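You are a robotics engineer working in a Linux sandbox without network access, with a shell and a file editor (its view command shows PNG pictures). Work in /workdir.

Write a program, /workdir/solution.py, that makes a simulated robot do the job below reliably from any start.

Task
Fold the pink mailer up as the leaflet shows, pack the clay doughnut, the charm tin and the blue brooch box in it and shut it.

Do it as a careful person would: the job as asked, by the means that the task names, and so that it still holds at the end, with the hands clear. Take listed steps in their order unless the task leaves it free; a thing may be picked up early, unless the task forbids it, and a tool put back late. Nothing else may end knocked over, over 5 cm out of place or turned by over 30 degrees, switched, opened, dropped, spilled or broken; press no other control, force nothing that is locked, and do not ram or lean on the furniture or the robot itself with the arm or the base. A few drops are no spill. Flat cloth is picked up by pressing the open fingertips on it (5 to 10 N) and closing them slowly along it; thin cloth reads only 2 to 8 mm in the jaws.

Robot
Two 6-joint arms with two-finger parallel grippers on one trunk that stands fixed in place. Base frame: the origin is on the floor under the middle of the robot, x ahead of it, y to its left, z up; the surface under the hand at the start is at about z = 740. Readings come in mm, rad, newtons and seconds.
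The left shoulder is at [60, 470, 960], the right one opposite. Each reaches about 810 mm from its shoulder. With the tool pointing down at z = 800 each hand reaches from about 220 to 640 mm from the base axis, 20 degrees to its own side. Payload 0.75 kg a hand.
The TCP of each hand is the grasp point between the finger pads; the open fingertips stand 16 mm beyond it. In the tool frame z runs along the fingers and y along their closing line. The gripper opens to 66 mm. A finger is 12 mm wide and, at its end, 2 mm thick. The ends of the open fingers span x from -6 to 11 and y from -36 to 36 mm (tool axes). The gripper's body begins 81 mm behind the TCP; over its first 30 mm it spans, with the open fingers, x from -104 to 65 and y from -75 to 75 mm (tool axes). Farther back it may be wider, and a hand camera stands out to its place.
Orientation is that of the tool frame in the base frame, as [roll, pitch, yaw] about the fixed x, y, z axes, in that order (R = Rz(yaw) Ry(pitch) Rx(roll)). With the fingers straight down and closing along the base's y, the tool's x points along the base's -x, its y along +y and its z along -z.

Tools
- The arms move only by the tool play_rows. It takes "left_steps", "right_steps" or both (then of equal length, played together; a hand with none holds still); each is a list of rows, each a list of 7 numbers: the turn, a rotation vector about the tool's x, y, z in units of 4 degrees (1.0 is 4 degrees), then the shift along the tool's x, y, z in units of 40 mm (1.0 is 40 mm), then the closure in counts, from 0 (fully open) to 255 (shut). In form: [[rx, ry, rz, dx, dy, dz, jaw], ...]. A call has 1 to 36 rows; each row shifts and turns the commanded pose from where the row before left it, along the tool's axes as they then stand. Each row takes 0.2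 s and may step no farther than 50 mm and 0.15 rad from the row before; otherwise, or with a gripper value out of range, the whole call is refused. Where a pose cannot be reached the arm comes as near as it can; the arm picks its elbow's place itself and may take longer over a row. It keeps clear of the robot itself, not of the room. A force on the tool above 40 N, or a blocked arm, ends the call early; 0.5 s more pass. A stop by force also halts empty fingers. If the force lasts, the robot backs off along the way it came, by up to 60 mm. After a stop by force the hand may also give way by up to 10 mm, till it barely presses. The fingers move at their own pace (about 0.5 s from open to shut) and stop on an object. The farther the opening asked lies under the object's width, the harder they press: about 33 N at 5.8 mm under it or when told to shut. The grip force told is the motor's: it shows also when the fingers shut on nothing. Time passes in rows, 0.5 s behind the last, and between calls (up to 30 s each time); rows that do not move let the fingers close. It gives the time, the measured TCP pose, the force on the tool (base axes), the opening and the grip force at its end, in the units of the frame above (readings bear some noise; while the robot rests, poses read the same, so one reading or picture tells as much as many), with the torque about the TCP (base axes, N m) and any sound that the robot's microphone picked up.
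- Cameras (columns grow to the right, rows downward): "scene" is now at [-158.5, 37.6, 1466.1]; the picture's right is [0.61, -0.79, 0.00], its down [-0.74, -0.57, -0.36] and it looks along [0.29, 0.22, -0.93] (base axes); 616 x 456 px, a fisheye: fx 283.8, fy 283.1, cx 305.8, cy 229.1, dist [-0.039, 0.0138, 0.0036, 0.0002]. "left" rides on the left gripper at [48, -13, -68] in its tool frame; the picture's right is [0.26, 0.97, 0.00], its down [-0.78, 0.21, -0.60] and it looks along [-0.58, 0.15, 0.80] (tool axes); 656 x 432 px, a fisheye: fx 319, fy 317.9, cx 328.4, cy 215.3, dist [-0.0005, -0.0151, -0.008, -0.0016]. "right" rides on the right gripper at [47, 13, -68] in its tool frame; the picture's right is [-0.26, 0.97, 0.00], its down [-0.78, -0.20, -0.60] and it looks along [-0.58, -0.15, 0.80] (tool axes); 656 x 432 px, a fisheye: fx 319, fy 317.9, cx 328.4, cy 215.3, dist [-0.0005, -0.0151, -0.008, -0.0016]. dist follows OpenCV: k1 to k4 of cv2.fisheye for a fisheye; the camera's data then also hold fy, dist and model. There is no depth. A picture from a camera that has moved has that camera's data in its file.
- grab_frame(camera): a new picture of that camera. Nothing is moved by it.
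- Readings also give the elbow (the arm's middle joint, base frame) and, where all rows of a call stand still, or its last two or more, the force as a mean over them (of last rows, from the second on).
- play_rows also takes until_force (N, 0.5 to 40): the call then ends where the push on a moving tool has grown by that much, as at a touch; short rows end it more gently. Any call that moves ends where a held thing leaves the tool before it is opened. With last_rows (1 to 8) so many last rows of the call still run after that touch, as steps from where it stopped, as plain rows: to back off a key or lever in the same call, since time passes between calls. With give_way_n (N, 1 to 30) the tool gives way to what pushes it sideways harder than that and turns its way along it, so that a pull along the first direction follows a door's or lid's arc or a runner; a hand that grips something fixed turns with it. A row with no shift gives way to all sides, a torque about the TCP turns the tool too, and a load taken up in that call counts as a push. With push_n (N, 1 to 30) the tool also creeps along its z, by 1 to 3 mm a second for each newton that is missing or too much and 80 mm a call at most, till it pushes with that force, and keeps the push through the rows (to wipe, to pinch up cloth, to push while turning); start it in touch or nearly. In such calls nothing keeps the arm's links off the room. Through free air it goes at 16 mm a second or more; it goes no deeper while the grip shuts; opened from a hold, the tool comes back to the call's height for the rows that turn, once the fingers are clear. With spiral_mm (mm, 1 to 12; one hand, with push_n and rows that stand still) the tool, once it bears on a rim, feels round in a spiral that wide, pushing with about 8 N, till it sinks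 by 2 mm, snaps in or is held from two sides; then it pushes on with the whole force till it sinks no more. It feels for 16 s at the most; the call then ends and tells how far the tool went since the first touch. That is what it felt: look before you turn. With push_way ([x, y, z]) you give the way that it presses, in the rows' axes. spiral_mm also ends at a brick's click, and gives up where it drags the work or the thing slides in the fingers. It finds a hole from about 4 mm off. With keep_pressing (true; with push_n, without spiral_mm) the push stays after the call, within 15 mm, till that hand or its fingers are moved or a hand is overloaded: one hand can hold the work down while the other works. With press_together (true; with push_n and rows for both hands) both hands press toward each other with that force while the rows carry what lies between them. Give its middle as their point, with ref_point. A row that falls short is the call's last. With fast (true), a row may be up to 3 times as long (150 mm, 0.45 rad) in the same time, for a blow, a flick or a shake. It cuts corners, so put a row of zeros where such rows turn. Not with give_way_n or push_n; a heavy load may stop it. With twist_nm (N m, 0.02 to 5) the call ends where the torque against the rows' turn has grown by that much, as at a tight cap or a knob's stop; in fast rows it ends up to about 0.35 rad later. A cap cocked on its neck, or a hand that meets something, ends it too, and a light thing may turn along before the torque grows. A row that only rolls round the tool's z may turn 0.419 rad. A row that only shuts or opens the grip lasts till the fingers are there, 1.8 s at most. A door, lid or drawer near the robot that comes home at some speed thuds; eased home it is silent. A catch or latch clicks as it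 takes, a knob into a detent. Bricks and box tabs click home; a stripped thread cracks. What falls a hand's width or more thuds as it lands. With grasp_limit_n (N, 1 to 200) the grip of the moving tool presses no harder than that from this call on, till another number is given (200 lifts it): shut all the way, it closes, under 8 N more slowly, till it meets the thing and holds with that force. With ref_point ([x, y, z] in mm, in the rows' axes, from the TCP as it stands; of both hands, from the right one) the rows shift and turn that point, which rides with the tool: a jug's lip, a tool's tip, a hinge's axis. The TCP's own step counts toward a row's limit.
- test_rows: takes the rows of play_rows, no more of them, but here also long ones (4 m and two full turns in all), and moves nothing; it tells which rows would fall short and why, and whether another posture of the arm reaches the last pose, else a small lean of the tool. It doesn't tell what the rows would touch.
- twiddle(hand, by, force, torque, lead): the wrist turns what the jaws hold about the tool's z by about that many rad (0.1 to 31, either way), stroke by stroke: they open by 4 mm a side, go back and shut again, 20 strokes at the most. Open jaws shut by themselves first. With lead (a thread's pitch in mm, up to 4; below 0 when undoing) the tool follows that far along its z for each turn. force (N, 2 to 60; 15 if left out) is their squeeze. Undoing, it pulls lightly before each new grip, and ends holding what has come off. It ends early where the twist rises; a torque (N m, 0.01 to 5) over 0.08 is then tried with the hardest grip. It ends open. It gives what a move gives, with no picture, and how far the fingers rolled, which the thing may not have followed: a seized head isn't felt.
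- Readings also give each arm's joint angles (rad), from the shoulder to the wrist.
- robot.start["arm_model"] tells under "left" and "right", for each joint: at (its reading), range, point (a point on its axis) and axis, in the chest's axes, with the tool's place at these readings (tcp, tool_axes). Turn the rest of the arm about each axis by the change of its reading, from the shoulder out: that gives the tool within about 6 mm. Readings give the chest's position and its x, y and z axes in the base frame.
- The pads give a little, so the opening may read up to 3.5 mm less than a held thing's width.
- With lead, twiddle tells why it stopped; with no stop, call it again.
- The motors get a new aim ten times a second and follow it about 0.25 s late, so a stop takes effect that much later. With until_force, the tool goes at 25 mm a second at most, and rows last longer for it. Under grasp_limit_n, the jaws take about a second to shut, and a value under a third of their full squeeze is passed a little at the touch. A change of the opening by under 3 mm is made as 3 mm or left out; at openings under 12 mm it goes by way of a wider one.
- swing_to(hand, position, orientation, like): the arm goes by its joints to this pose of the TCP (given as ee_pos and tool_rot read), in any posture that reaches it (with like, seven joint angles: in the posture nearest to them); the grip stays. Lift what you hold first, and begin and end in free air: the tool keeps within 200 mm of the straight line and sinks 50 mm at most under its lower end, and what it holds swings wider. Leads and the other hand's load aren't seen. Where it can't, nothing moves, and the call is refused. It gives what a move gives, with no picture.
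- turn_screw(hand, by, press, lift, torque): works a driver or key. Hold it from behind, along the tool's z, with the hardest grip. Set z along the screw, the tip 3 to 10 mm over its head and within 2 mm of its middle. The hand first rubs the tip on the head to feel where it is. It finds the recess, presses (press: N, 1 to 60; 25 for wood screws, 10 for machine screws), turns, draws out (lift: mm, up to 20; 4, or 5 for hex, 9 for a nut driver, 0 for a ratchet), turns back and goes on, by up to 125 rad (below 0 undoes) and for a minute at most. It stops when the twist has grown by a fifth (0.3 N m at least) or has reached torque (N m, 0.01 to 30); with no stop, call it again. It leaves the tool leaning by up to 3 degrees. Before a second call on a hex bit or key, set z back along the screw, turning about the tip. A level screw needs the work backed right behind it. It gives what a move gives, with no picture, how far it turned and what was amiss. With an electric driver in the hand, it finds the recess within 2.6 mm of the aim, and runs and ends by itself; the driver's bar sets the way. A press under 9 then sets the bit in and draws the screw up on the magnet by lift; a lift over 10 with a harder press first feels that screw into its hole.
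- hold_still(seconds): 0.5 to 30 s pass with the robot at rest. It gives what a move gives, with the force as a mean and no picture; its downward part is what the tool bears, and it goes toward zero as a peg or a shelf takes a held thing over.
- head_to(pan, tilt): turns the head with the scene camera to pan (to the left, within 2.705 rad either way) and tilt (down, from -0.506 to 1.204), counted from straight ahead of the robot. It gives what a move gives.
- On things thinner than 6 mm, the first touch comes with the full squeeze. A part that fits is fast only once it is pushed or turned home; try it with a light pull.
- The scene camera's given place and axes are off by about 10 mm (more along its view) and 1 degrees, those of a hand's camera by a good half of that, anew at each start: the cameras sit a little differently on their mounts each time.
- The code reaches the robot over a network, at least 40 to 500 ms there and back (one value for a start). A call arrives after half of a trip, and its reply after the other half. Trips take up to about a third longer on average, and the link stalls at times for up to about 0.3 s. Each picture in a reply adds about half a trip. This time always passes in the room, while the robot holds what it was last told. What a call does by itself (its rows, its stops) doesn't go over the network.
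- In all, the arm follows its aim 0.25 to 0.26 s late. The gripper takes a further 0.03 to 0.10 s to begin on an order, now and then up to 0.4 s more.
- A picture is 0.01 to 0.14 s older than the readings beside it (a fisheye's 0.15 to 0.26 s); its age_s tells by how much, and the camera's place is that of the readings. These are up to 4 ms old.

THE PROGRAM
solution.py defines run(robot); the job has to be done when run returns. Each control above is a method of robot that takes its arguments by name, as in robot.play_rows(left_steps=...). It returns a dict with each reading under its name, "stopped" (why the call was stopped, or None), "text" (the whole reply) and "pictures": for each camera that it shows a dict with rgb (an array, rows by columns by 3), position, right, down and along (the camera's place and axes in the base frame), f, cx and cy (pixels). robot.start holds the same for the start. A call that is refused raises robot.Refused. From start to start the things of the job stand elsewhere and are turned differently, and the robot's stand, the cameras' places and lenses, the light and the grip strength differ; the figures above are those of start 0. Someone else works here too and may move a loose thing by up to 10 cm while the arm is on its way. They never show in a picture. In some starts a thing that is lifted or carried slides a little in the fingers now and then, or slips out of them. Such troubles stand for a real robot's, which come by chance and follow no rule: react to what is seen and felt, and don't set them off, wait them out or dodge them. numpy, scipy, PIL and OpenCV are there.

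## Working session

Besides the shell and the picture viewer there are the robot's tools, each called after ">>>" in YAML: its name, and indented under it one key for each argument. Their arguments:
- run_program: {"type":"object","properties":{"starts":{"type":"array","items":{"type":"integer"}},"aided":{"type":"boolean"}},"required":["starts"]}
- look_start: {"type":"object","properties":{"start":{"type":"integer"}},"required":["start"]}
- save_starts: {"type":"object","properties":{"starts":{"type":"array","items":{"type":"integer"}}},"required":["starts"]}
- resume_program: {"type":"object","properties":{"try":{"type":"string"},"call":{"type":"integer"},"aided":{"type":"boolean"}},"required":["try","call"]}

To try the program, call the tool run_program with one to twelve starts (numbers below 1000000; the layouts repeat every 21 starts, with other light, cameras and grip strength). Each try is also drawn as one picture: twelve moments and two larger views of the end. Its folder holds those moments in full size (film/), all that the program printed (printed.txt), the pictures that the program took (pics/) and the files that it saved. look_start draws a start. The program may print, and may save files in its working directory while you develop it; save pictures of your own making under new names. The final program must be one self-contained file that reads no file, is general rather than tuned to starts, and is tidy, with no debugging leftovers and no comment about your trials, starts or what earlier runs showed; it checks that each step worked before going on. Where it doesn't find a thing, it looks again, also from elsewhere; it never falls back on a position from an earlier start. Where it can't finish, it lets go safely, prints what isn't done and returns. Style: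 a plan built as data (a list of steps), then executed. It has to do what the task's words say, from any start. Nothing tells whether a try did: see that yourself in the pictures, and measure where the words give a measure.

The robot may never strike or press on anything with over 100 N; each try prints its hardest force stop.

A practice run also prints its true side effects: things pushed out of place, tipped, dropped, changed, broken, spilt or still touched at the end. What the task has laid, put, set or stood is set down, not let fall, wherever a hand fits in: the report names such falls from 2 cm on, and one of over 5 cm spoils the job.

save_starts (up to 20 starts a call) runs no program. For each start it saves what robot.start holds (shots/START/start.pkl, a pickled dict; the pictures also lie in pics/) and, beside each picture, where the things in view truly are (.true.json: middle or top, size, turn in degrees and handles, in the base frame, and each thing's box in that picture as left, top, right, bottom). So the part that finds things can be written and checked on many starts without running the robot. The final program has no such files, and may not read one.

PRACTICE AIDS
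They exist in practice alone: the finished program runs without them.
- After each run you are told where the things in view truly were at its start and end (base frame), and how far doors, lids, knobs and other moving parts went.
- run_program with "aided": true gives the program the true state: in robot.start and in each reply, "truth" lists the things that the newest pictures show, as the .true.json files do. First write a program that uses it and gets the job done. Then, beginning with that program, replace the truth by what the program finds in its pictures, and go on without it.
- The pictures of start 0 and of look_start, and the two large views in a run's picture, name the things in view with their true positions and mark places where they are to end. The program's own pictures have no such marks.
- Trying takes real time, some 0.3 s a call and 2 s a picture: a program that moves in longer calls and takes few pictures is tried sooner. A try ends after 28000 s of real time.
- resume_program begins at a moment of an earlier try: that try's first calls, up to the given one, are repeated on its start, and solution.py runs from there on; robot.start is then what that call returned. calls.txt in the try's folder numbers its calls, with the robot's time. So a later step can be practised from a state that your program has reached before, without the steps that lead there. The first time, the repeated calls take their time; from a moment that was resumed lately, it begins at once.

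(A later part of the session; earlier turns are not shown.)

```bash
cd /workdir; ls
```

```text
build.py
dev
mont.py
pics
r.sh
runs
shots
solution.py
src
start0
tl.py
```

```bash
cd /workdir; wc -l src/*.py dev/*.py; cat src/a_geom.py src/b_model.py
```

```text
   149 src/a_geom.py
    86 src/b_model.py
   136 src/c_vision.py
   266 src/d_rig.py
    60 src/e_job.py
   190 dev/_script.py
    16 dev/an1.py
    14 dev/an10.py
     9 dev/an11.py
    26 dev/an12.py
    20 dev/an13.py
    25 dev/an14.py
    11 dev/an15.py
    12 dev/an16.py
    45 dev/an2.py
    14 dev/an3.py
    49 dev/an4.py
    25 dev/an5.py
    29 dev/an6.py
    14 dev/an7.py
    37 dev/an8.py
    18 dev/an9.py
    49 dev/base0.py
    21 dev/best.py
    23 dev/cam.py
    93 dev/dbg.py
    48 dev/dry.py
    20 dev/e1.py
    21 dev/e2.py
    11 dev/e3.py
    33 dev/e4.py
    18 dev/h1.py
    27 dev/h2.py
    35 dev/h3.py
    62 dev/h4.py
    24 dev/kin0.py
    16 dev/kin1.py
   791 dev/lib.py
    65 dev/lib0.py
    11 dev/pic.py
    18 dev/plot.py
    11 dev/q1.py
    11 dev/q2.py
    11 dev/q3.py
    12 dev/q4.py
    13 dev/q5.py
    17 dev/q6.py
    16 dev/q7.py
    35 dev/s1.py
    23 dev/s10.py
    42 dev/s11.py
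    45 dev/s12.py
    20 dev/s13.py
    12 dev/s14.py
    11 dev/s15.py
     6 dev/s16.py
     9 dev/s17.py
     9 dev/s18.py
    13 dev/s19.py
    13 dev/s2.py
    26 dev/s3.py
    35 dev/s4.py
    29 dev/s5.py
    64 dev/s6.py
    18 dev/s7.py
    64 dev/s8.py
    77 dev/s9.py
    12 dev/sum1.py
  3291 total
import re

import cv2
import numpy as np
from scipy import ndimage
from scipy.optimize import least_squares
from scipy.spatial.transform import Rotation

# ---------------------------------------------------------------- geometry
# Lengths are in mm. A pose is a 4x4 matrix.

TABLE = 740.0
X, Y, Z = np.eye(3)


class Trouble(Exception):
    """A step did not have the effect that it should have."""


def unit(v):
    v = np.asarray(v, float)
    return v / (np.linalg.norm(v, axis=-1, keepdims=True) + 1e-12)


def sin(degrees):
    return np.sin(np.radians(degrees))


def cos(degrees):
    return np.cos(np.radians(degrees))


def turn(vector):
    return cv2.Rodrigues(np.asarray(vector, float))[0]


def turn_of(matrix):
    return Rotation.from_matrix(matrix[:3, :3]).as_rotvec()


def pose(place=(0, 0, 0), axes=np.eye(3)):
    result = np.eye(4)
    result[:3, :3], result[:3, 3] = axes, place
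    return result


def inverse(frame):
    return pose(-frame[:3, 3] @ frame[:3, :3], frame[:3, :3].T)


def carry(frame, points):
    return np.asarray(points, float) @ frame[:3, :3].T + frame[:3, 3]


def nudge(six):
    """A small pose change from three mm and three mrad."""
    return pose(six[:3], turn(six[3:] / 1000))


def nudge_of(frame):
    return np.r_[frame[:3, 3], 1000 * turn_of(frame)]


def on_table(x, y, degrees):
    return pose((x, y, TABLE), turn(Z * np.radians(degrees)))


def heading(frame):
    return np.degrees(np.arctan2(frame[1, 0], frame[0, 0]))


# ---------------------------------------------------------------- arm kinematics

SIDE = {"left": 1, "right": -1}
OTHER = {"left": "right", "right": "left"}
ELBOW = np.array([59.55, 0, 300.0])
FOREARM, HAND = 300.0, 199.8
TIP = np.array([2.8, 0, 15.4])
OPEN = 66.0
DECK_EDGE, DECK_TOP = 180.0, 840.0


def shoulder(hand):
    return np.array([60, 470 * SIDE[hand], 960.0])


def chain(hand, q):
    """The pose of the TCP, and a point on and the direction of each joint's axis."""
    frames = [np.eye(3)]
    for axis, angle in zip((Z, Y, Y, Z, Y, Z), q):
        frames.append(frames[-1] @ turn(axis * angle))
    root = shoulder(hand)
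    elbow = root + frames[2] @ ELBOW
    wrist = elbow + frames[3][:, 2] * FOREARM
    axes = np.array([f @ a for f, a in zip(frames, (Z, Y, Y, Z, Y, Z))])
    return pose(wrist + frames[6][:, 2] * HAND, frames[6]), np.array([root, root, elbow] + [wrist] * 3), axes


def forward(hand, q):
    return chain(hand, q)[0]


def joints(hand, tcp, bow=1):
    """The joint angles for a pose, with the wrist bent forward (bow 1) or backward (bow -1)."""
    wrist = carry(tcp, -HAND * Z) - shoulder(hand)
    upper, bend = np.linalg.norm(ELBOW), np.arctan2(ELBOW[0], ELBOW[2])
    span = min(np.linalg.norm(wrist), upper + FOREARM - 1)
    waist = np.arctan2(wrist[1], wrist[0])
    lift = np.arccos((upper ** 2 + span ** 2 - FOREARM ** 2) / (2 * upper * span))
    lean = np.arctan2(np.hypot(*wrist[:2]), wrist[2]) - lift - bend
    elbow = np.arccos((span ** 2 - upper ** 2 - FOREARM ** 2) / (2 * upper * FOREARM)) + bend
    w = (turn(Z * waist) @ turn(Y * (lean + elbow))).T @ tcp[:3, :3]
    return np.array([waist, lean, elbow, np.arctan2(bow * w[1, 2], bow * w[0, 2]),
                     bow * np.arccos(np.clip(w[2, 2], -1, 1)), np.arctan2(bow * w[2, 1], -bow * w[2, 0])])


def hand_parts(opening):
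    """The corners of the blocks that make up a hand, in the tool's frame."""
    def block(near, far):
        return np.array([(x, y, z) for xs, ys, z in (near, far) for x in xs for y in ys], float)

    parts = [block((xs, (-half, half), zs[0]), (xs, (-half, half), zs[1])) for xs, half, zs in (
        ((-25, 25), 75, (-81, -105)), ((-108, -25), 25, (-100, -145)),
        ((38, 65), 22, (-62, -95)), ((-32, 32), 32, (-105, -HAND)))]
    tip, knuckle = ((-2.2, 7.8), (0, 1.8), 15.4), ((-21, 21), (5, 26), -38)
    for finger in block(tip, knuckle), block(((-21, 30), (5, 26), -38), ((-28, 28), (5, 27), -81)):
        parts += [(finger + Y * opening / 2) * (1, s, 1) for s in (1, -1)]
    return parts


def hand_points(opening):
    """Points along the edges of those blocks."""
    edges = [(a, a | bit) for a in range(8) for bit in (1, 2, 4) if not a & bit]
    return np.concatenate([np.linspace(part[a], part[b], 6) for part in hand_parts(opening) for a, b in edges])


OPEN_HAND = hand_points(OPEN)


def leeway(hand, tip, bow=1):
    """How far, in mm, a pose of the fingertips is from the robot's deck and from the arm's limits."""
    tcp = tip @ pose(-TIP)
    q, points = joints(hand, tcp, bow), carry(tcp, OPEN_HAND)
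    return min(np.maximum(points[:, 0] - DECK_EDGE, points[:, 2] - DECK_TOP).min(),
               600 - np.linalg.norm(carry(tcp, -HAND * Z) - shoulder(hand)),
               300 * (1.2 - q[1]), 300 * (3.05 - q[2]), 80 * (3 - abs(q[3])), 80 * (3 - abs(q[5])),
               150 * (abs(q[4]) - 0.08), 150 * (2.15 - q[4]), 150 * (q[4] + 1.8))


# ---------------------------------------------------------------- the mailer's die-cut
# Mailer frame: origin under the middle of the floor, x toward the lid, y to the left.

CARD = 3.0
FRONT, SIDEWALL, HEIGHT, LID, TUCK = 56.5, 88.3, 53.0, 109.7, 219.1
EAR_CREASE, WING_CREASE = 85.0, 77.0


def mirrored(half):
    return half + [(x, -y) for x, y in reversed(half)]


def die_cut():
    """Each panel's parent, a point on and the axis of its crease, and its flat outline."""
    panels = {
        "floor": (None, None, None, mirrored([(-FRONT, SIDEWALL), (FRONT, SIDEWALL)])),
        "front": ("floor", (-FRONT, 0), Y,
                  mirrored([(-99.5, 5), (-109.5, 12.2), (-109.5, EAR_CREASE), (-FRONT, EAR_CREASE)])),
        "back": ("floor", (FRONT, 0), -Y, mirrored([(FRONT, EAR_CREASE), (LID, EAR_CREASE)])),
        "lid": ("back", (LID, 0), -Y, mirrored([(LID, WING_CREASE), (TUCK, WING_CREASE)])),
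        "tuck": ("lid", (TUCK, 0), -Y,
                 mirrored([(TUCK, 72.7), (247, 72.5), (254.2, 70.2), (260.1, 65.6), (264, 60), (266.6, 52.9)])),
    }
    ear = [(60.5, EAR_CREASE), (60.5, 134), (64, 137.7), (92.2, 137.7), (106.2, 112.2), (107.8, EAR_CREASE)]
    wing = [(113, WING_CREASE), (114.9, 87.3), (123.2, 98.3), (137.6, 109.7), (159.3, 121.2), (198.1, 121.1),
            (213.4, WING_CREASE)]
    for hand, s in SIDE.items():
        for name, parent, crease, outline in (
                ("front ear", "front", EAR_CREASE, [(-x, y) for x, y in reversed(ear)]),
                ("back ear", "back", EAR_CREASE, ear),
                ("wing", "lid", WING_CREASE, wing),
                ("outer", "floor", SIDEWALL, [(-58, SIDEWALL), (-58, 141.2), (58, 141.2), (58, SIDEWALL)]),
                ("top", hand + " outer", 141.2, [(-54.5, 141.2), (-54, 148.2), (54, 148.2), (54.5, 141.2)]),
                ("inner", hand + " top", 148.2, [(-54, 148.2), (-51, 199.9), (51, 199.9), (54, 148.2)])):
            panels[hand + " " + name] = (parent, (0, s * crease), s * X, [(x, s * y) for x, y in outline][::s])
    return {name: (*rest, np.array(outline, float)) for name, (*rest, outline) in panels.items()}


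PANELS = die_cut()
CREASES = [name for name in PANELS if name != "floor"]


def panel_frames(folds):
    """What carries each panel from the flat blank to its place, for crease angles in degrees."""
    frames = {"floor": np.eye(4)}
    for name in CREASES:
        parent, point, axis, _ = PANELS[name]
        pivot, axes = np.array([*point, CARD / 2]), turn(axis * np.radians(folds.get(name, 0.0)))
        frames[name] = frames[parent] @ pose(pivot - axes @ pivot, axes)
    return frames


def within(outline, points):
    a, b = outline, np.roll(outline, -1, 0)
    x, y = points[..., 0, None], points[..., 1, None]
    crossing = a[:, 0] + (y - a[:, 1]) * (b[:, 0] - a[:, 0]) / (b[:, 1] - a[:, 1] + 1e-9)
    return (((a[:, 1] > y) != (b[:, 1] > y)) & (x < crossing)).sum(-1) % 2 == 1


def rim_points(name, spacing=2.5):
    """Points along a panel's outline, their outward normals, and whether the card is cut there."""
    outline = PANELS[name][3]
    points, normals = [], []
    for a, b in zip(outline, np.roll(outline, -1, 0)):
        along = unit(b - a)
        for t in np.arange(3, np.linalg.norm(b - a) - 2.9, spacing):
            points.append(a + t * along)
            normals.append((-along[1], along[0]))
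    points, normals = np.array(points), np.array(normals)
    cut = ~np.any([within(other[3], points + normals) for other in PANELS.values()], axis=0)
    keep = ~((np.abs(points[:, 1]) > 199) & (np.abs(np.abs(points[:, 0]) - 30) < 13))
    flat = np.zeros((keep.sum(), 1))
    return np.hstack([points[keep], flat + CARD]), np.hstack([normals[keep], flat]), cut[keep]


RIMS = {name: rim_points(name) for name in PANELS}


def blank_rim():
    """The points of the flat blank's outline that have bare table beside them."""
    points, normals, _ = (np.concatenate(part) for part in zip(*RIMS.values()))
    free = ~np.any([within(panel[3], (points + 7 * normals)[:, :2]) for panel in PANELS.values()], axis=0)
    free &= (points[:, 0] > -90) | (np.abs(points[:, 1]) > 14)
    return points[free], normals[free]
```

```bash
cd /workdir; cat src/c_vision.py src/d_rig.py src/e_job.py
```

```text
# ---------------------------------------------------------------- pictures

class Picture:
    """A fisheye picture with its lens model."""

    def __init__(self, data):
        self.rgb = cv2.GaussianBlur(np.asarray(data["rgb"], np.float32), (0, 0), 0.8)
        self.focal = np.array([data["f"], data["fy"]])
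        self.centre = np.array([data["cx"], data["cy"]])
        self.dist = np.r_[np.asarray(data["dist"])[::-1], 1]
        u, _, v = np.linalg.svd(np.c_[data["right"], data["down"], data["along"]])
        self.told = pose(data["position"], u @ v)

    def project(self, eye, points):
        p = carry(inverse(eye), points)
        radius = np.hypot(p[..., 0], p[..., 1]) + 1e-9
        angle = np.arctan2(radius, p[..., 2])
        bent = angle * np.polyval(self.dist, np.minimum(angle, 1.3) ** 2)
        return self.centre + self.focal * p[..., :2] * (bent / radius)[..., None]

    def rays(self, eye, pixels):
        p = (np.asarray(pixels, float) - self.centre) / self.focal
        bent = angle = np.linalg.norm(p, axis=-1, keepdims=True) + 1e-9
        for _ in range(8):
            angle = bent / np.polyval(self.dist, np.minimum(angle, 1.3) ** 2)
        return np.concatenate([np.sin(angle) * p / bent, np.cos(angle)], -1) @ eye[:3, :3].T

    def sample(self, pixels):
        return cv2.remap(self.rgb, pixels.astype(np.float32), None, cv2.INTER_LINEAR)

    def across(self, eye, points, tangents, outward):
        """Where edge points lie in the picture, and the picture's direction across the edge."""
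        pixels = self.project(eye, points)
        across = unit((self.project(eye, points + 0.5 * tangents) - pixels)[:, ::-1] * (1, -1))
        sign = ((self.project(eye, points + 0.5 * outward) - pixels) * across).sum(1)
        return pixels, across * np.where(sign < 0, -1, 1)[:, None]


def rose(rgb):
    """How far a colour leans to magenta; about zero for wood and for all greys."""
    return rgb @ np.array([0.67, -1, 0.33], np.float32)


def pinkness(rgb):
    return rose(rgb) / (rgb.max(-1) + 1)


def find_blank_edges(picture, eye, points, normals, reach):
    pixels, across = picture.across(eye, points, np.cross(Z, normals), normals)
    steps = np.arange(-reach - 4, reach + 4.01, 0.5)
    strip = picture.sample(pixels[:, None] + across[:, None] * steps[:, None])
    pink, light, tint = pinkness(strip), strip.max(-1), rose(strip)
    lit = light > 0.4 * np.percentile(light, 90)
    if lit.sum() < 100:
        return np.zeros(len(points), bool), pixels, across
    low, high = np.percentile(pink[lit], [15, 85])
    middle = (low + high) / 2
    fall = np.maximum(tint[:, 7:-9] - tint[:, 9:-7], 0)
    rated = fall * (lit[:, :-16] & lit[:, 16:] & (pink[:, :-16] > middle + 0.02) & (pink[:, 16:] < middle - 0.02))
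    weight = fall ** 2 * (np.abs(np.arange(fall.shape[1]) - rated.argmax(1)[:, None]) <= 3)
    shift = (weight * steps[8:-8]).sum(1) / (weight.sum(1) + 1e-9)
    return rated.max(1) > 3, pixels + across * shift[:, None], across


def sight_blank(picture, eye, reaches):
    """The camera's pose over the flat blank and its covariance, from a guess; None if it isn't seen."""
    points, normals = blank_rim()
    for reach in reaches:
        seen, pixels, across = find_blank_edges(picture, eye, points, normals, reach)
        if seen.sum() < 60:
            return None

        def misses(six):
            miss = (picture.project(eye @ nudge(six), points[seen]) - pixels[seen]) * across[seen]
            return np.r_[miss.sum(1), six * reach * np.repeat([0.005, 0.001], 3)]

        fit = least_squares(misses, np.zeros(6), loss="cauchy", f_scale=reach / 6, x_scale=np.repeat([1, 5], 3))
        eye = eye @ nudge(fit.x)
    if (np.abs(fit.fun) < 0.7).mean() < 0.75:
        return None
    return eye, 0.5 * np.linalg.inv(fit.jac.T @ fit.jac)


def finger_outline(opening):
    """Points on the open fingers' outline as the hand's camera sees it: place, tangent, outward."""
    rows = []
    for start, tangent, outward, lengths in (
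            ((-2.2, 0.07, 15.4), (-0.355, 0.098, -1), (-1, -1, 0), np.arange(3, 52, 3)),
            ((-2.2, 0.07, 15.4), (1, 0, 0), (0, -1, 1), np.arange(2.5, 8, 1.25)),
            ((7.8, 1.77, 15.4), (0.198, 0.444, -1), (1, 1, 0), np.arange(3, 34, 2))):
        for flip in ((1, 1, 1), (1, -1, 1)):
            rows += [np.array([start + n * np.array(tangent) + Y * opening / 2, tangent, outward]) * flip
                     for n in lengths]
    return np.moveaxis(np.array(rows), 1, 0)


def find_finger_edges(picture, mount, opening, reach):
    points, tangents, outward = finger_outline(opening)
    pixels, across = picture.across(mount, points, tangents, outward)
    steps = np.arange(-reach - 0.5, reach + 0.6, 0.5)
    light = picture.sample(pixels[:, None] + across[:, None] * steps[:, None]).max(-1)
    rise = np.maximum(light[:, 2:] - light[:, :-2], 0)
    weight = rise ** 2 * (np.abs(np.arange(rise.shape[1]) - rise.argmax(1)[:, None]) <= 3)
    shift = (weight * steps[1:-1]).sum(1) / (weight.sum(1) + 1e-9)
    seen = rise.max(1) > 12
    return points[seen], (pixels + across * shift[:, None])[seen], across[seen]


def plan_view(picture, eye, height, cell):
    """The picture laid onto the level plane at that height, and each cell's place."""
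    x, y = np.meshgrid(np.arange(60, 820, cell), np.arange(-520, 640, cell), indexing="ij")
    places = np.stack([x, y, np.full(x.shape, TABLE + height)], -1)
    return picture.sample(picture.project(eye, places)), places


def search_blank(picture, eye, cell=4.0):
    """Match the blank's shape at all places and angles in the pink parts of a picture."""
    view, places = plan_view(picture, eye, CARD, cell)
    lit = view.max(-1) > 0.55 * np.percentile(view.max(-1), 70)
    pink = pinkness(view)
    evidence = (np.clip((pink - np.median(pink[lit]) - 0.08) / 0.05, -1, 1) * lit).astype(np.float32)
    half = int(280 / cell)
    evidence = np.pad(evidence, half)
    best = (-np.inf, None)
    for degrees in range(-180, 180, 3):
        shape = np.zeros((2 * half + 1,) * 2, np.float32)
        for *_, outline in PANELS.values():
            corners = outline @ turn(Z * np.radians(degrees))[:2, :2].T / cell + half
            cv2.fillPoly(shape, [np.round(corners[:, ::-1]).astype(np.int32)], 1)
        score = cv2.matchTemplate(evidence, shape, cv2.TM_CCORR) / shape.sum()
        peak = np.unravel_index(score.argmax(), score.shape)
        if score[peak] > best[0]:
            best = (score[peak], on_table(*places[peak][:2], degrees))
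    return best[1] if best[0] > 0.35 else None


# ---------------------------------------------------------------- moving the soft arms

STIFFNESS = np.array([48.0, 265, 227, 78, 37, 10.4])            # N m per rad
SAG = np.array([0, 3.6, 1.5, 5, 6, 0]) / 1000                   # rad that a joint sinks per N m of weight
FRICTION = np.array([2.8, 5, 5, 3, 4, 3]) / 1000                # rad by which an unloaded joint trails
FRICTION_GROWTH = np.array([0, 0.28, 0.15, 0, 0, 0])            # per N m of weight
CALIBRATION_SPREAD = np.array([10, 10, 10, 40, 40, 50, 5, 5, 2, 9, 8, 11, 10, 10, 10.0])


class Aim:
    """Where the fingertips are to be: their pose, the opening, and the force that they exert."""

    def __init__(self, tip, opening=None, force=(0, 0, 0)):
        self.tip, self.opening, self.force = tip, opening, np.asarray(force, float)


class Arm:
    """One arm: its calibration, and the commands that make up for its friction and softness."""

    def __init__(self, hand, start):
        self.hand, self.bow = hand, 1
        self.calibration = np.zeros(15)     # joint offsets, shift of the base, nudge of the camera
        self.trail = np.zeros(6)            # the way that each joint last moved, from -1 to 1
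        self.habits = np.c_[np.zeros(6), FRICTION]      # each joint's offset and friction, learnt on the way
        self.doubt = np.array([np.diag([0.008, 0.15 * f]) ** 2 for f in FRICTION])
        self.read(start)
        self.told_mount = inverse(self.reading) @ Picture(start["pictures"][hand]).told
        self.aim = Aim(self.tip, OPEN)
        self.command = self.reading

    def read(self, reply):
        axes = Rotation.from_euler("xyz", reply[self.hand + "_tool_rot"]).as_matrix()
        self.reading = pose(reply[self.hand + "_ee_pos"], axes)
        self.motors = joints(self.hand, self.reading, self.bow)
        self.opening = reply[self.hand + "_grip_width"]
        self.force = np.array(reply[self.hand + "_wrist_force"])

    def tool(self, motors, calibration):
        return pose(calibration[6:9]) @ forward(self.hand, motors + calibration[:6] / 1000)

    def mount(self, calibration):
        return pose(calibration[9:12]) @ self.told_mount @ nudge(np.r_[0, 0, 0, calibration[12:]])

    @property
    def tip(self):
        return self.tool(self.motors, self.calibration) @ pose(TIP)

    @property
    def eye(self):
        return self.tool(self.motors, self.calibration) @ self.mount(self.calibration)

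    @property
    def miss(self):
        return self.tip[:3, 3] - self.aim.tip[:3, 3]

    def motors_for(self, tip):
        tcp = pose(-self.calibration[6:9]) @ tip @ pose(-TIP)
        return joints(self.hand, tcp, self.bow) - self.calibration[:6] / 1000

    def leg(self, a, b):
        """The straight way from aim a to aim b, rolling the way that the wrist allows: its length and turn too."""
        za, zb = a.tip[:3, 2], b.tip[:3, 2]
        swing = unit(np.cross(za, zb)) * np.arccos(np.clip(za @ zb, -1, 1))
        roll = turn_of((turn(swing) @ a.tip[:3, :3]).T @ b.tip[:3, :3])[2]
        wrist = (self.motors_for(b.tip) - self.motors_for(a.tip))[5]
        roll += 2 * np.pi * np.round((wrist - roll) / (2 * np.pi))
        shift = b.tip[:3, 3] - a.tip[:3, 3]

        def part(t):
            tip = pose(a.tip[:3, 3] + t * shift, turn(t * swing) @ a.tip[:3, :3] @ turn(Z * t * roll))
            return Aim(tip, b.opening, a.force + t * (b.force - a.force))

        return part, np.linalg.norm(shift), np.hypot(np.linalg.norm(swing), roll)

    def curve(self, a, b):
        """Like leg, but with every joint turning evenly."""
        first, last = self.motors_for(a.tip), self.motors_for(b.tip)

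        def part(t):
            return Aim(self.tool(first + t * (last - first), self.calibration) @ pose(TIP), b.opening)

        tips = [part(t).tip for t in np.linspace(0, 1, 9)]
        steps = [inverse(one) @ other for one, other in zip(tips, tips[1:])]
        return (part, 8 * max(np.linalg.norm(step[:3, 3]) for step in steps),
                max(8 * max(np.linalg.norm(turn_of(step)) for step in steps), np.abs(last - first).max() / 2))

    def row(self, aim, motors_before):
        """The row that takes the fingertips to the aim, and the motors' angles there."""
        motors = self.motors_for(aim.tip)
        self.trail = np.clip(self.trail + (motors - motors_before) / 0.0015, -1, 1)
        tcp, points, axes = chain(self.hand, motors)
        torque = np.cross(axes, carry(tcp, TIP) - points) @ aim.force / 1000
        load, terms = self.lag_terms(motors)
        wanted = forward(self.hand, motors - SAG * load + (terms * self.habits).sum(1) + torque / STIFFNESS)
        step = inverse(self.command) @ wanted
        rotation, shift = turn_of(step), step[:3, 3]
        rotation = rotation * min(1, 0.148 / (np.linalg.norm(rotation) + 1e-9))
        shift = shift * min(1, 49 / (np.linalg.norm(shift) + 1e-9))
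        self.command, self.aim = self.command @ pose(shift, turn(rotation)), aim
        jaw = int(round(255 * np.clip(1 - aim.opening / OPEN, 0, 1)))
        return [*map(float, np.degrees(rotation) / 4), *map(float, shift / 40), jaw], motors

    def lag_terms(self, motors):
        """The arm's weight on each joint, and the factors of its offset and its friction."""
        tcp, points, axes = chain(self.hand, motors)
        links = ((7.8, points[1:3].mean(0), 2), (7.4, points[2:4].mean(0), 3), (7.4, points[3] + 85 * tcp[:3, 2], 6))
        load = -sum(weight * np.cross(axes, middle - points)[:, 2] * (np.arange(6) < borne_by)
                    for weight, middle, borne_by in links) / 1000
        return load, np.c_[np.ones(6), self.trail * (1 + FRICTION_GROWTH * np.abs(load))]

    def learn(self):
        """One step of a Kalman filter for each joint, after a move that ended in free air."""
        motors = self.motors_for(self.aim.tip)
        _, terms = self.lag_terms(motors)
        self.doubt[:, 0, 0] += 0.0009 ** 2
        spread = np.einsum("jab,jb->ja", self.doubt, terms)
        noise = np.where(np.abs(self.trail) > 0.99, 0.0028, 0.02)
        gain = spread / ((spread * terms).sum(1) + noise ** 2)[:, None]
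        self.habits += gain * np.clip(motors - self.motors, -0.02, 0.02)[:, None]
        self.doubt -= gain[:, :, None] * spread[:, None]


class Rig:
    """Both arms and the cameras."""

    def __init__(self, robot):
        self.robot = robot
        self.arms = {hand: Arm(hand, robot.start) for hand in SIDE}
        self.heard = ""

    def take(self, reply):
        for arm in self.arms.values():
            arm.read(reply)
        if reply["stopped"]:
            for arm in self.arms.values():
                arm.command = arm.reading
            if "left the tool" not in reply["stopped"]:
                for arm in self.arms.values():
                    arm.aim = Aim(arm.tip, arm.aim.opening)
                raise Trouble("a move was stopped: " + reply["stopped"])
        return reply

    def swing(self, hand, tip, bow=None):
        """Go by the joints to a pose, which also makes the commanded pose known."""
        arm = self.arms[hand]
        arm.bow = bow or arm.bow
        motors = arm.motors_for(tip)
        tcp = forward(hand, motors)
        like = np.insert(motors * np.where([1, 0, 0, 1, 0, 1], -SIDE[hand], 1), 2, 0)
        self.take(self.robot.swing_to(hand=hand, position=tcp[:3, 3].tolist(), like=like.tolist(),
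                                      orientation=Rotation.from_matrix(tcp[:3, :3]).as_euler("xyz").tolist()))
        arm.command, arm.aim, arm.trail = tcp, Aim(arm.tip, arm.aim.opening), np.zeros(6)

    def move(self, ways, speed=150.0, free=True, curved=False, **options):
        """Take each hand through its aims, in step with the other, at speed mm per second."""
        ways = {hand: [self.arms[hand].aim] + (way if isinstance(way, list) else [way]) for hand, way in ways.items()}
        aims = {hand: [] for hand in ways}
        last = max(map(len, ways.values())) - 1
        for index in range(1, last + 1):
            legs = {}
            for hand, way in ways.items():
                a, b = way[min(index, len(way)) - 1], way[min(index, len(way) - 1)]
                b.opening = a.opening if b.opening is None else b.opening
                legs[hand] = (Arm.curve if curved else Arm.leg)(self.arms[hand], a, b)
            count = max(int(np.ceil(max(1, length / (0.2 * speed), angle / 0.125))) for _, length, angle in legs.values())
            stages = list(np.arange(1, count + 1) / count)
            if index == last and max(length for _, length, _ in legs.values()) > 5 * count:
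                stages.insert(-1, 1 - 0.25 / count)
            for hand, (part, _, _) in legs.items():
                aims[hand] += [part(t) for t in stages]
        self.play(aims, **options)
        if free:
            for hand in aims:
                self.arms[hand].learn()

    def play(self, aims, **options):
        """Play one row for each aim. Card that swings out of the jaws stops a call; the rest is then played anew."""
        total, done, interrupted = len(next(iter(aims.values()))), 0, False
        while done < total:
            batch, steps = range(done, min(done + 36, total)), {}
            for hand in SIDE if interrupted else aims:
                arm, rows = self.arms[hand], []
                motors = arm.motors if total == 1 or interrupted else arm.motors_for(arm.aim.tip)
                for n in batch:
                    row, motors = arm.row(aims[hand][n] if hand in aims else arm.aim, motors)
                    rows.append(row)
                steps[hand + "_steps"] = rows
            reply = self.take(self.robot.play_rows(**steps, **options))
            if "out of reach" in reply["text"]:
                for hand in aims:
                    self.swing(hand, pose(5 * Z) @ self.arms[hand].tip)
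                raise Trouble("a pose was out of reach")
            interrupted = bool(reply["stopped"])
            row = re.search(r"row (\d+)", reply["stopped"] or "")
            done += int(row[1]) - 1 if row else len(batch) - interrupted

    def settle(self, *hands, tolerance=1.2, tries=4):
        """Correct hands in free air until they are where they were sent."""
        for _ in range(tries):
            off = [hand for hand in hands if np.linalg.norm(self.arms[hand].miss) > tolerance]
            if not off:
                return
            self.move({hand: self.arms[hand].aim for hand in off})

    def picture(self, camera):
        return Picture(self.robot.grab_frame(camera=camera)["pictures"][camera])

    def rest(self, seconds=0.5):
        self.take(self.robot.hold_still(seconds=seconds))


# ---------------------------------------------------------------- calibration on the flat blank

class Survey:
    """Finds the arms' joint offsets and the cameras' mounts from sightings of the flat blank."""

    def __init__(self, arms, place):
        self.arms = arms
        self.places = [place]
        self.sightings, self.finger_pictures, self.fingers = [], {}, {}

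    def add(self, hand, picture):
        arm = self.arms[hand]
        sighting = sight_blank(picture, inverse(self.places[-1]) @ arm.eye, (50, 35, 22, 14, 8, 5, 3))
        if sighting is None:
            return False
        eye, covariance = sighting
        weight = np.linalg.cholesky(np.linalg.inv(covariance + np.diag([0.09] * 3 + [2.5] * 3))).T
        self.sightings.append((hand, arm.motors, len(self.places) - 1, inverse(eye), weight))
        if arm.opening > OPEN - 3:
            self.finger_pictures[hand] = picture, arm.opening
        return True

    def add_fingers(self):
        for reach in (12, 4):
            for hand, (picture, opening) in self.finger_pictures.items():
                arm = self.arms[hand]
                self.fingers[hand] = picture, *find_finger_edges(picture, arm.mount(arm.calibration), opening, reach)
            self.solve()

    def solve(self):
        def unpack(v):
            return dict(zip(SIDE, v[:30].reshape(2, 15))), [on_table(*place) for place in v[30:].reshape(-1, 3)]

        def misses(v):
            calibrations, places = unpack(v)
            parts = [c / CALIBRATION_SPREAD for c in calibrations.values()] + [(v - guess)[30:] / 100]
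            for hand, motors, index, seen, weight in self.sightings:
                arm, c = self.arms[hand], calibrations[hand]
                parts.append(weight @ nudge_of(seen @ inverse(places[index]) @ arm.tool(motors, c) @ arm.mount(c)))
            for hand, (picture, points, pixels, across) in self.fingers.items():
                mount = self.arms[hand].mount(calibrations[hand])
                parts.append(((picture.project(mount, points) - pixels) * across).sum(1) / 2)
            return np.concatenate(parts)

        guess = np.concatenate([arm.calibration for arm in self.arms.values()]
                               + [[*place[:2, 3], heading(place)] for place in self.places])
        fit = least_squares(misses, guess, loss="soft_l1", f_scale=3, x_scale="jac", max_nfev=15)
        calibrations, self.places = unpack(fit.x)
        for hand, arm in self.arms.items():
            motors = arm.motors_for(arm.aim.tip)
            arm.calibration = calibrations[hand]
            arm.aim.tip = arm.tool(motors, arm.calibration) @ pose(TIP)
        return np.sqrt(np.mean(fit.fun ** 2))


# ---------------------------------------------------------------- the job

WORKPLACE = on_table(320, 0, 0)


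def attitude(hand, lean=0.0, toward=0.0, roll=0.0, pitch=0.0):
    """Tool axes, given for the left hand and mirrored for the right one.

    With no lean and roll the fingers point down and close along y, the camera on the robot's side.
    They are rolled about the vertical, leant so that they point toward that bearing, then pitched about y.
    """
    s = SIDE[hand]
    tilt = turn(np.radians(lean) * np.array([sin(s * toward), -cos(s * toward), 0]))
    return turn(Y * np.radians(pitch)) @ tilt @ turn(Z * np.radians(s * roll)) @ np.diag([-1.0, 1, -1])


def easiest(hand, points, rolls=range(-210, 91, 15), wanted=25.0):
    """The most upright attitude in which a hand has leeway at all these points of the base frame."""
    def rating(axes):
        room = min(leeway(hand, pose(point, attitude(hand, *axes))) for point in points)
        return min(room, wanted) - 0.3 * axes[0] - 0.01 * abs(axes[2] + 60)

    leans = [(0, 0)] + [(lean, toward) for lean in (8, 16, 24, 32, 40) for toward in (-130, -95, -60, -25)]
    return max(((lean, toward, roll) for lean, toward in leans for roll in rolls), key=rating)


class Job:
    def __init__(self, robot):
        self.rig = Rig(robot)
        self.arms = self.rig.arms
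        self.place = None
        self.survey = None

    def at(self, hand, point, axes, opening=None, force=(0, 0, 0), finger=0):
        """An aim in the mailer's frame, given for the left hand and mirrored for the right one."""
        flip = np.array([1, SIDE[hand], 1])
        offset = pose(-finger * SIDE[hand] * Y * (opening or 0) / 2)
        tip = self.place @ pose(flip * point, attitude(hand, *axes)) @ offset
        return Aim(tip, opening, self.place[:3, :3] @ (flip * force))

    def park(self):
        for hand in SIDE:
            self.rig.swing(hand, pose((260, 400 * SIDE[hand], 1000), attitude(hand, roll=-40)))

    def find_blank(self):
        self.rig.take(self.rig.robot.head_to(pan=0.0, tilt=0.85))
        picture = self.rig.picture("scene")
        self.place = search_blank(picture, picture.told)
        if self.place is None:
            raise Trouble("the flat mailer is not in sight")
        self.survey = Survey(self.arms, self.place)

    def sight(self, *hands):
        self.rig.rest()
        seen = [self.survey.add(hand, self.rig.picture(hand)) for hand in hands]
        self.survey.solve()
        self.place = self.survey.places[-1]
        return all(seen)
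```

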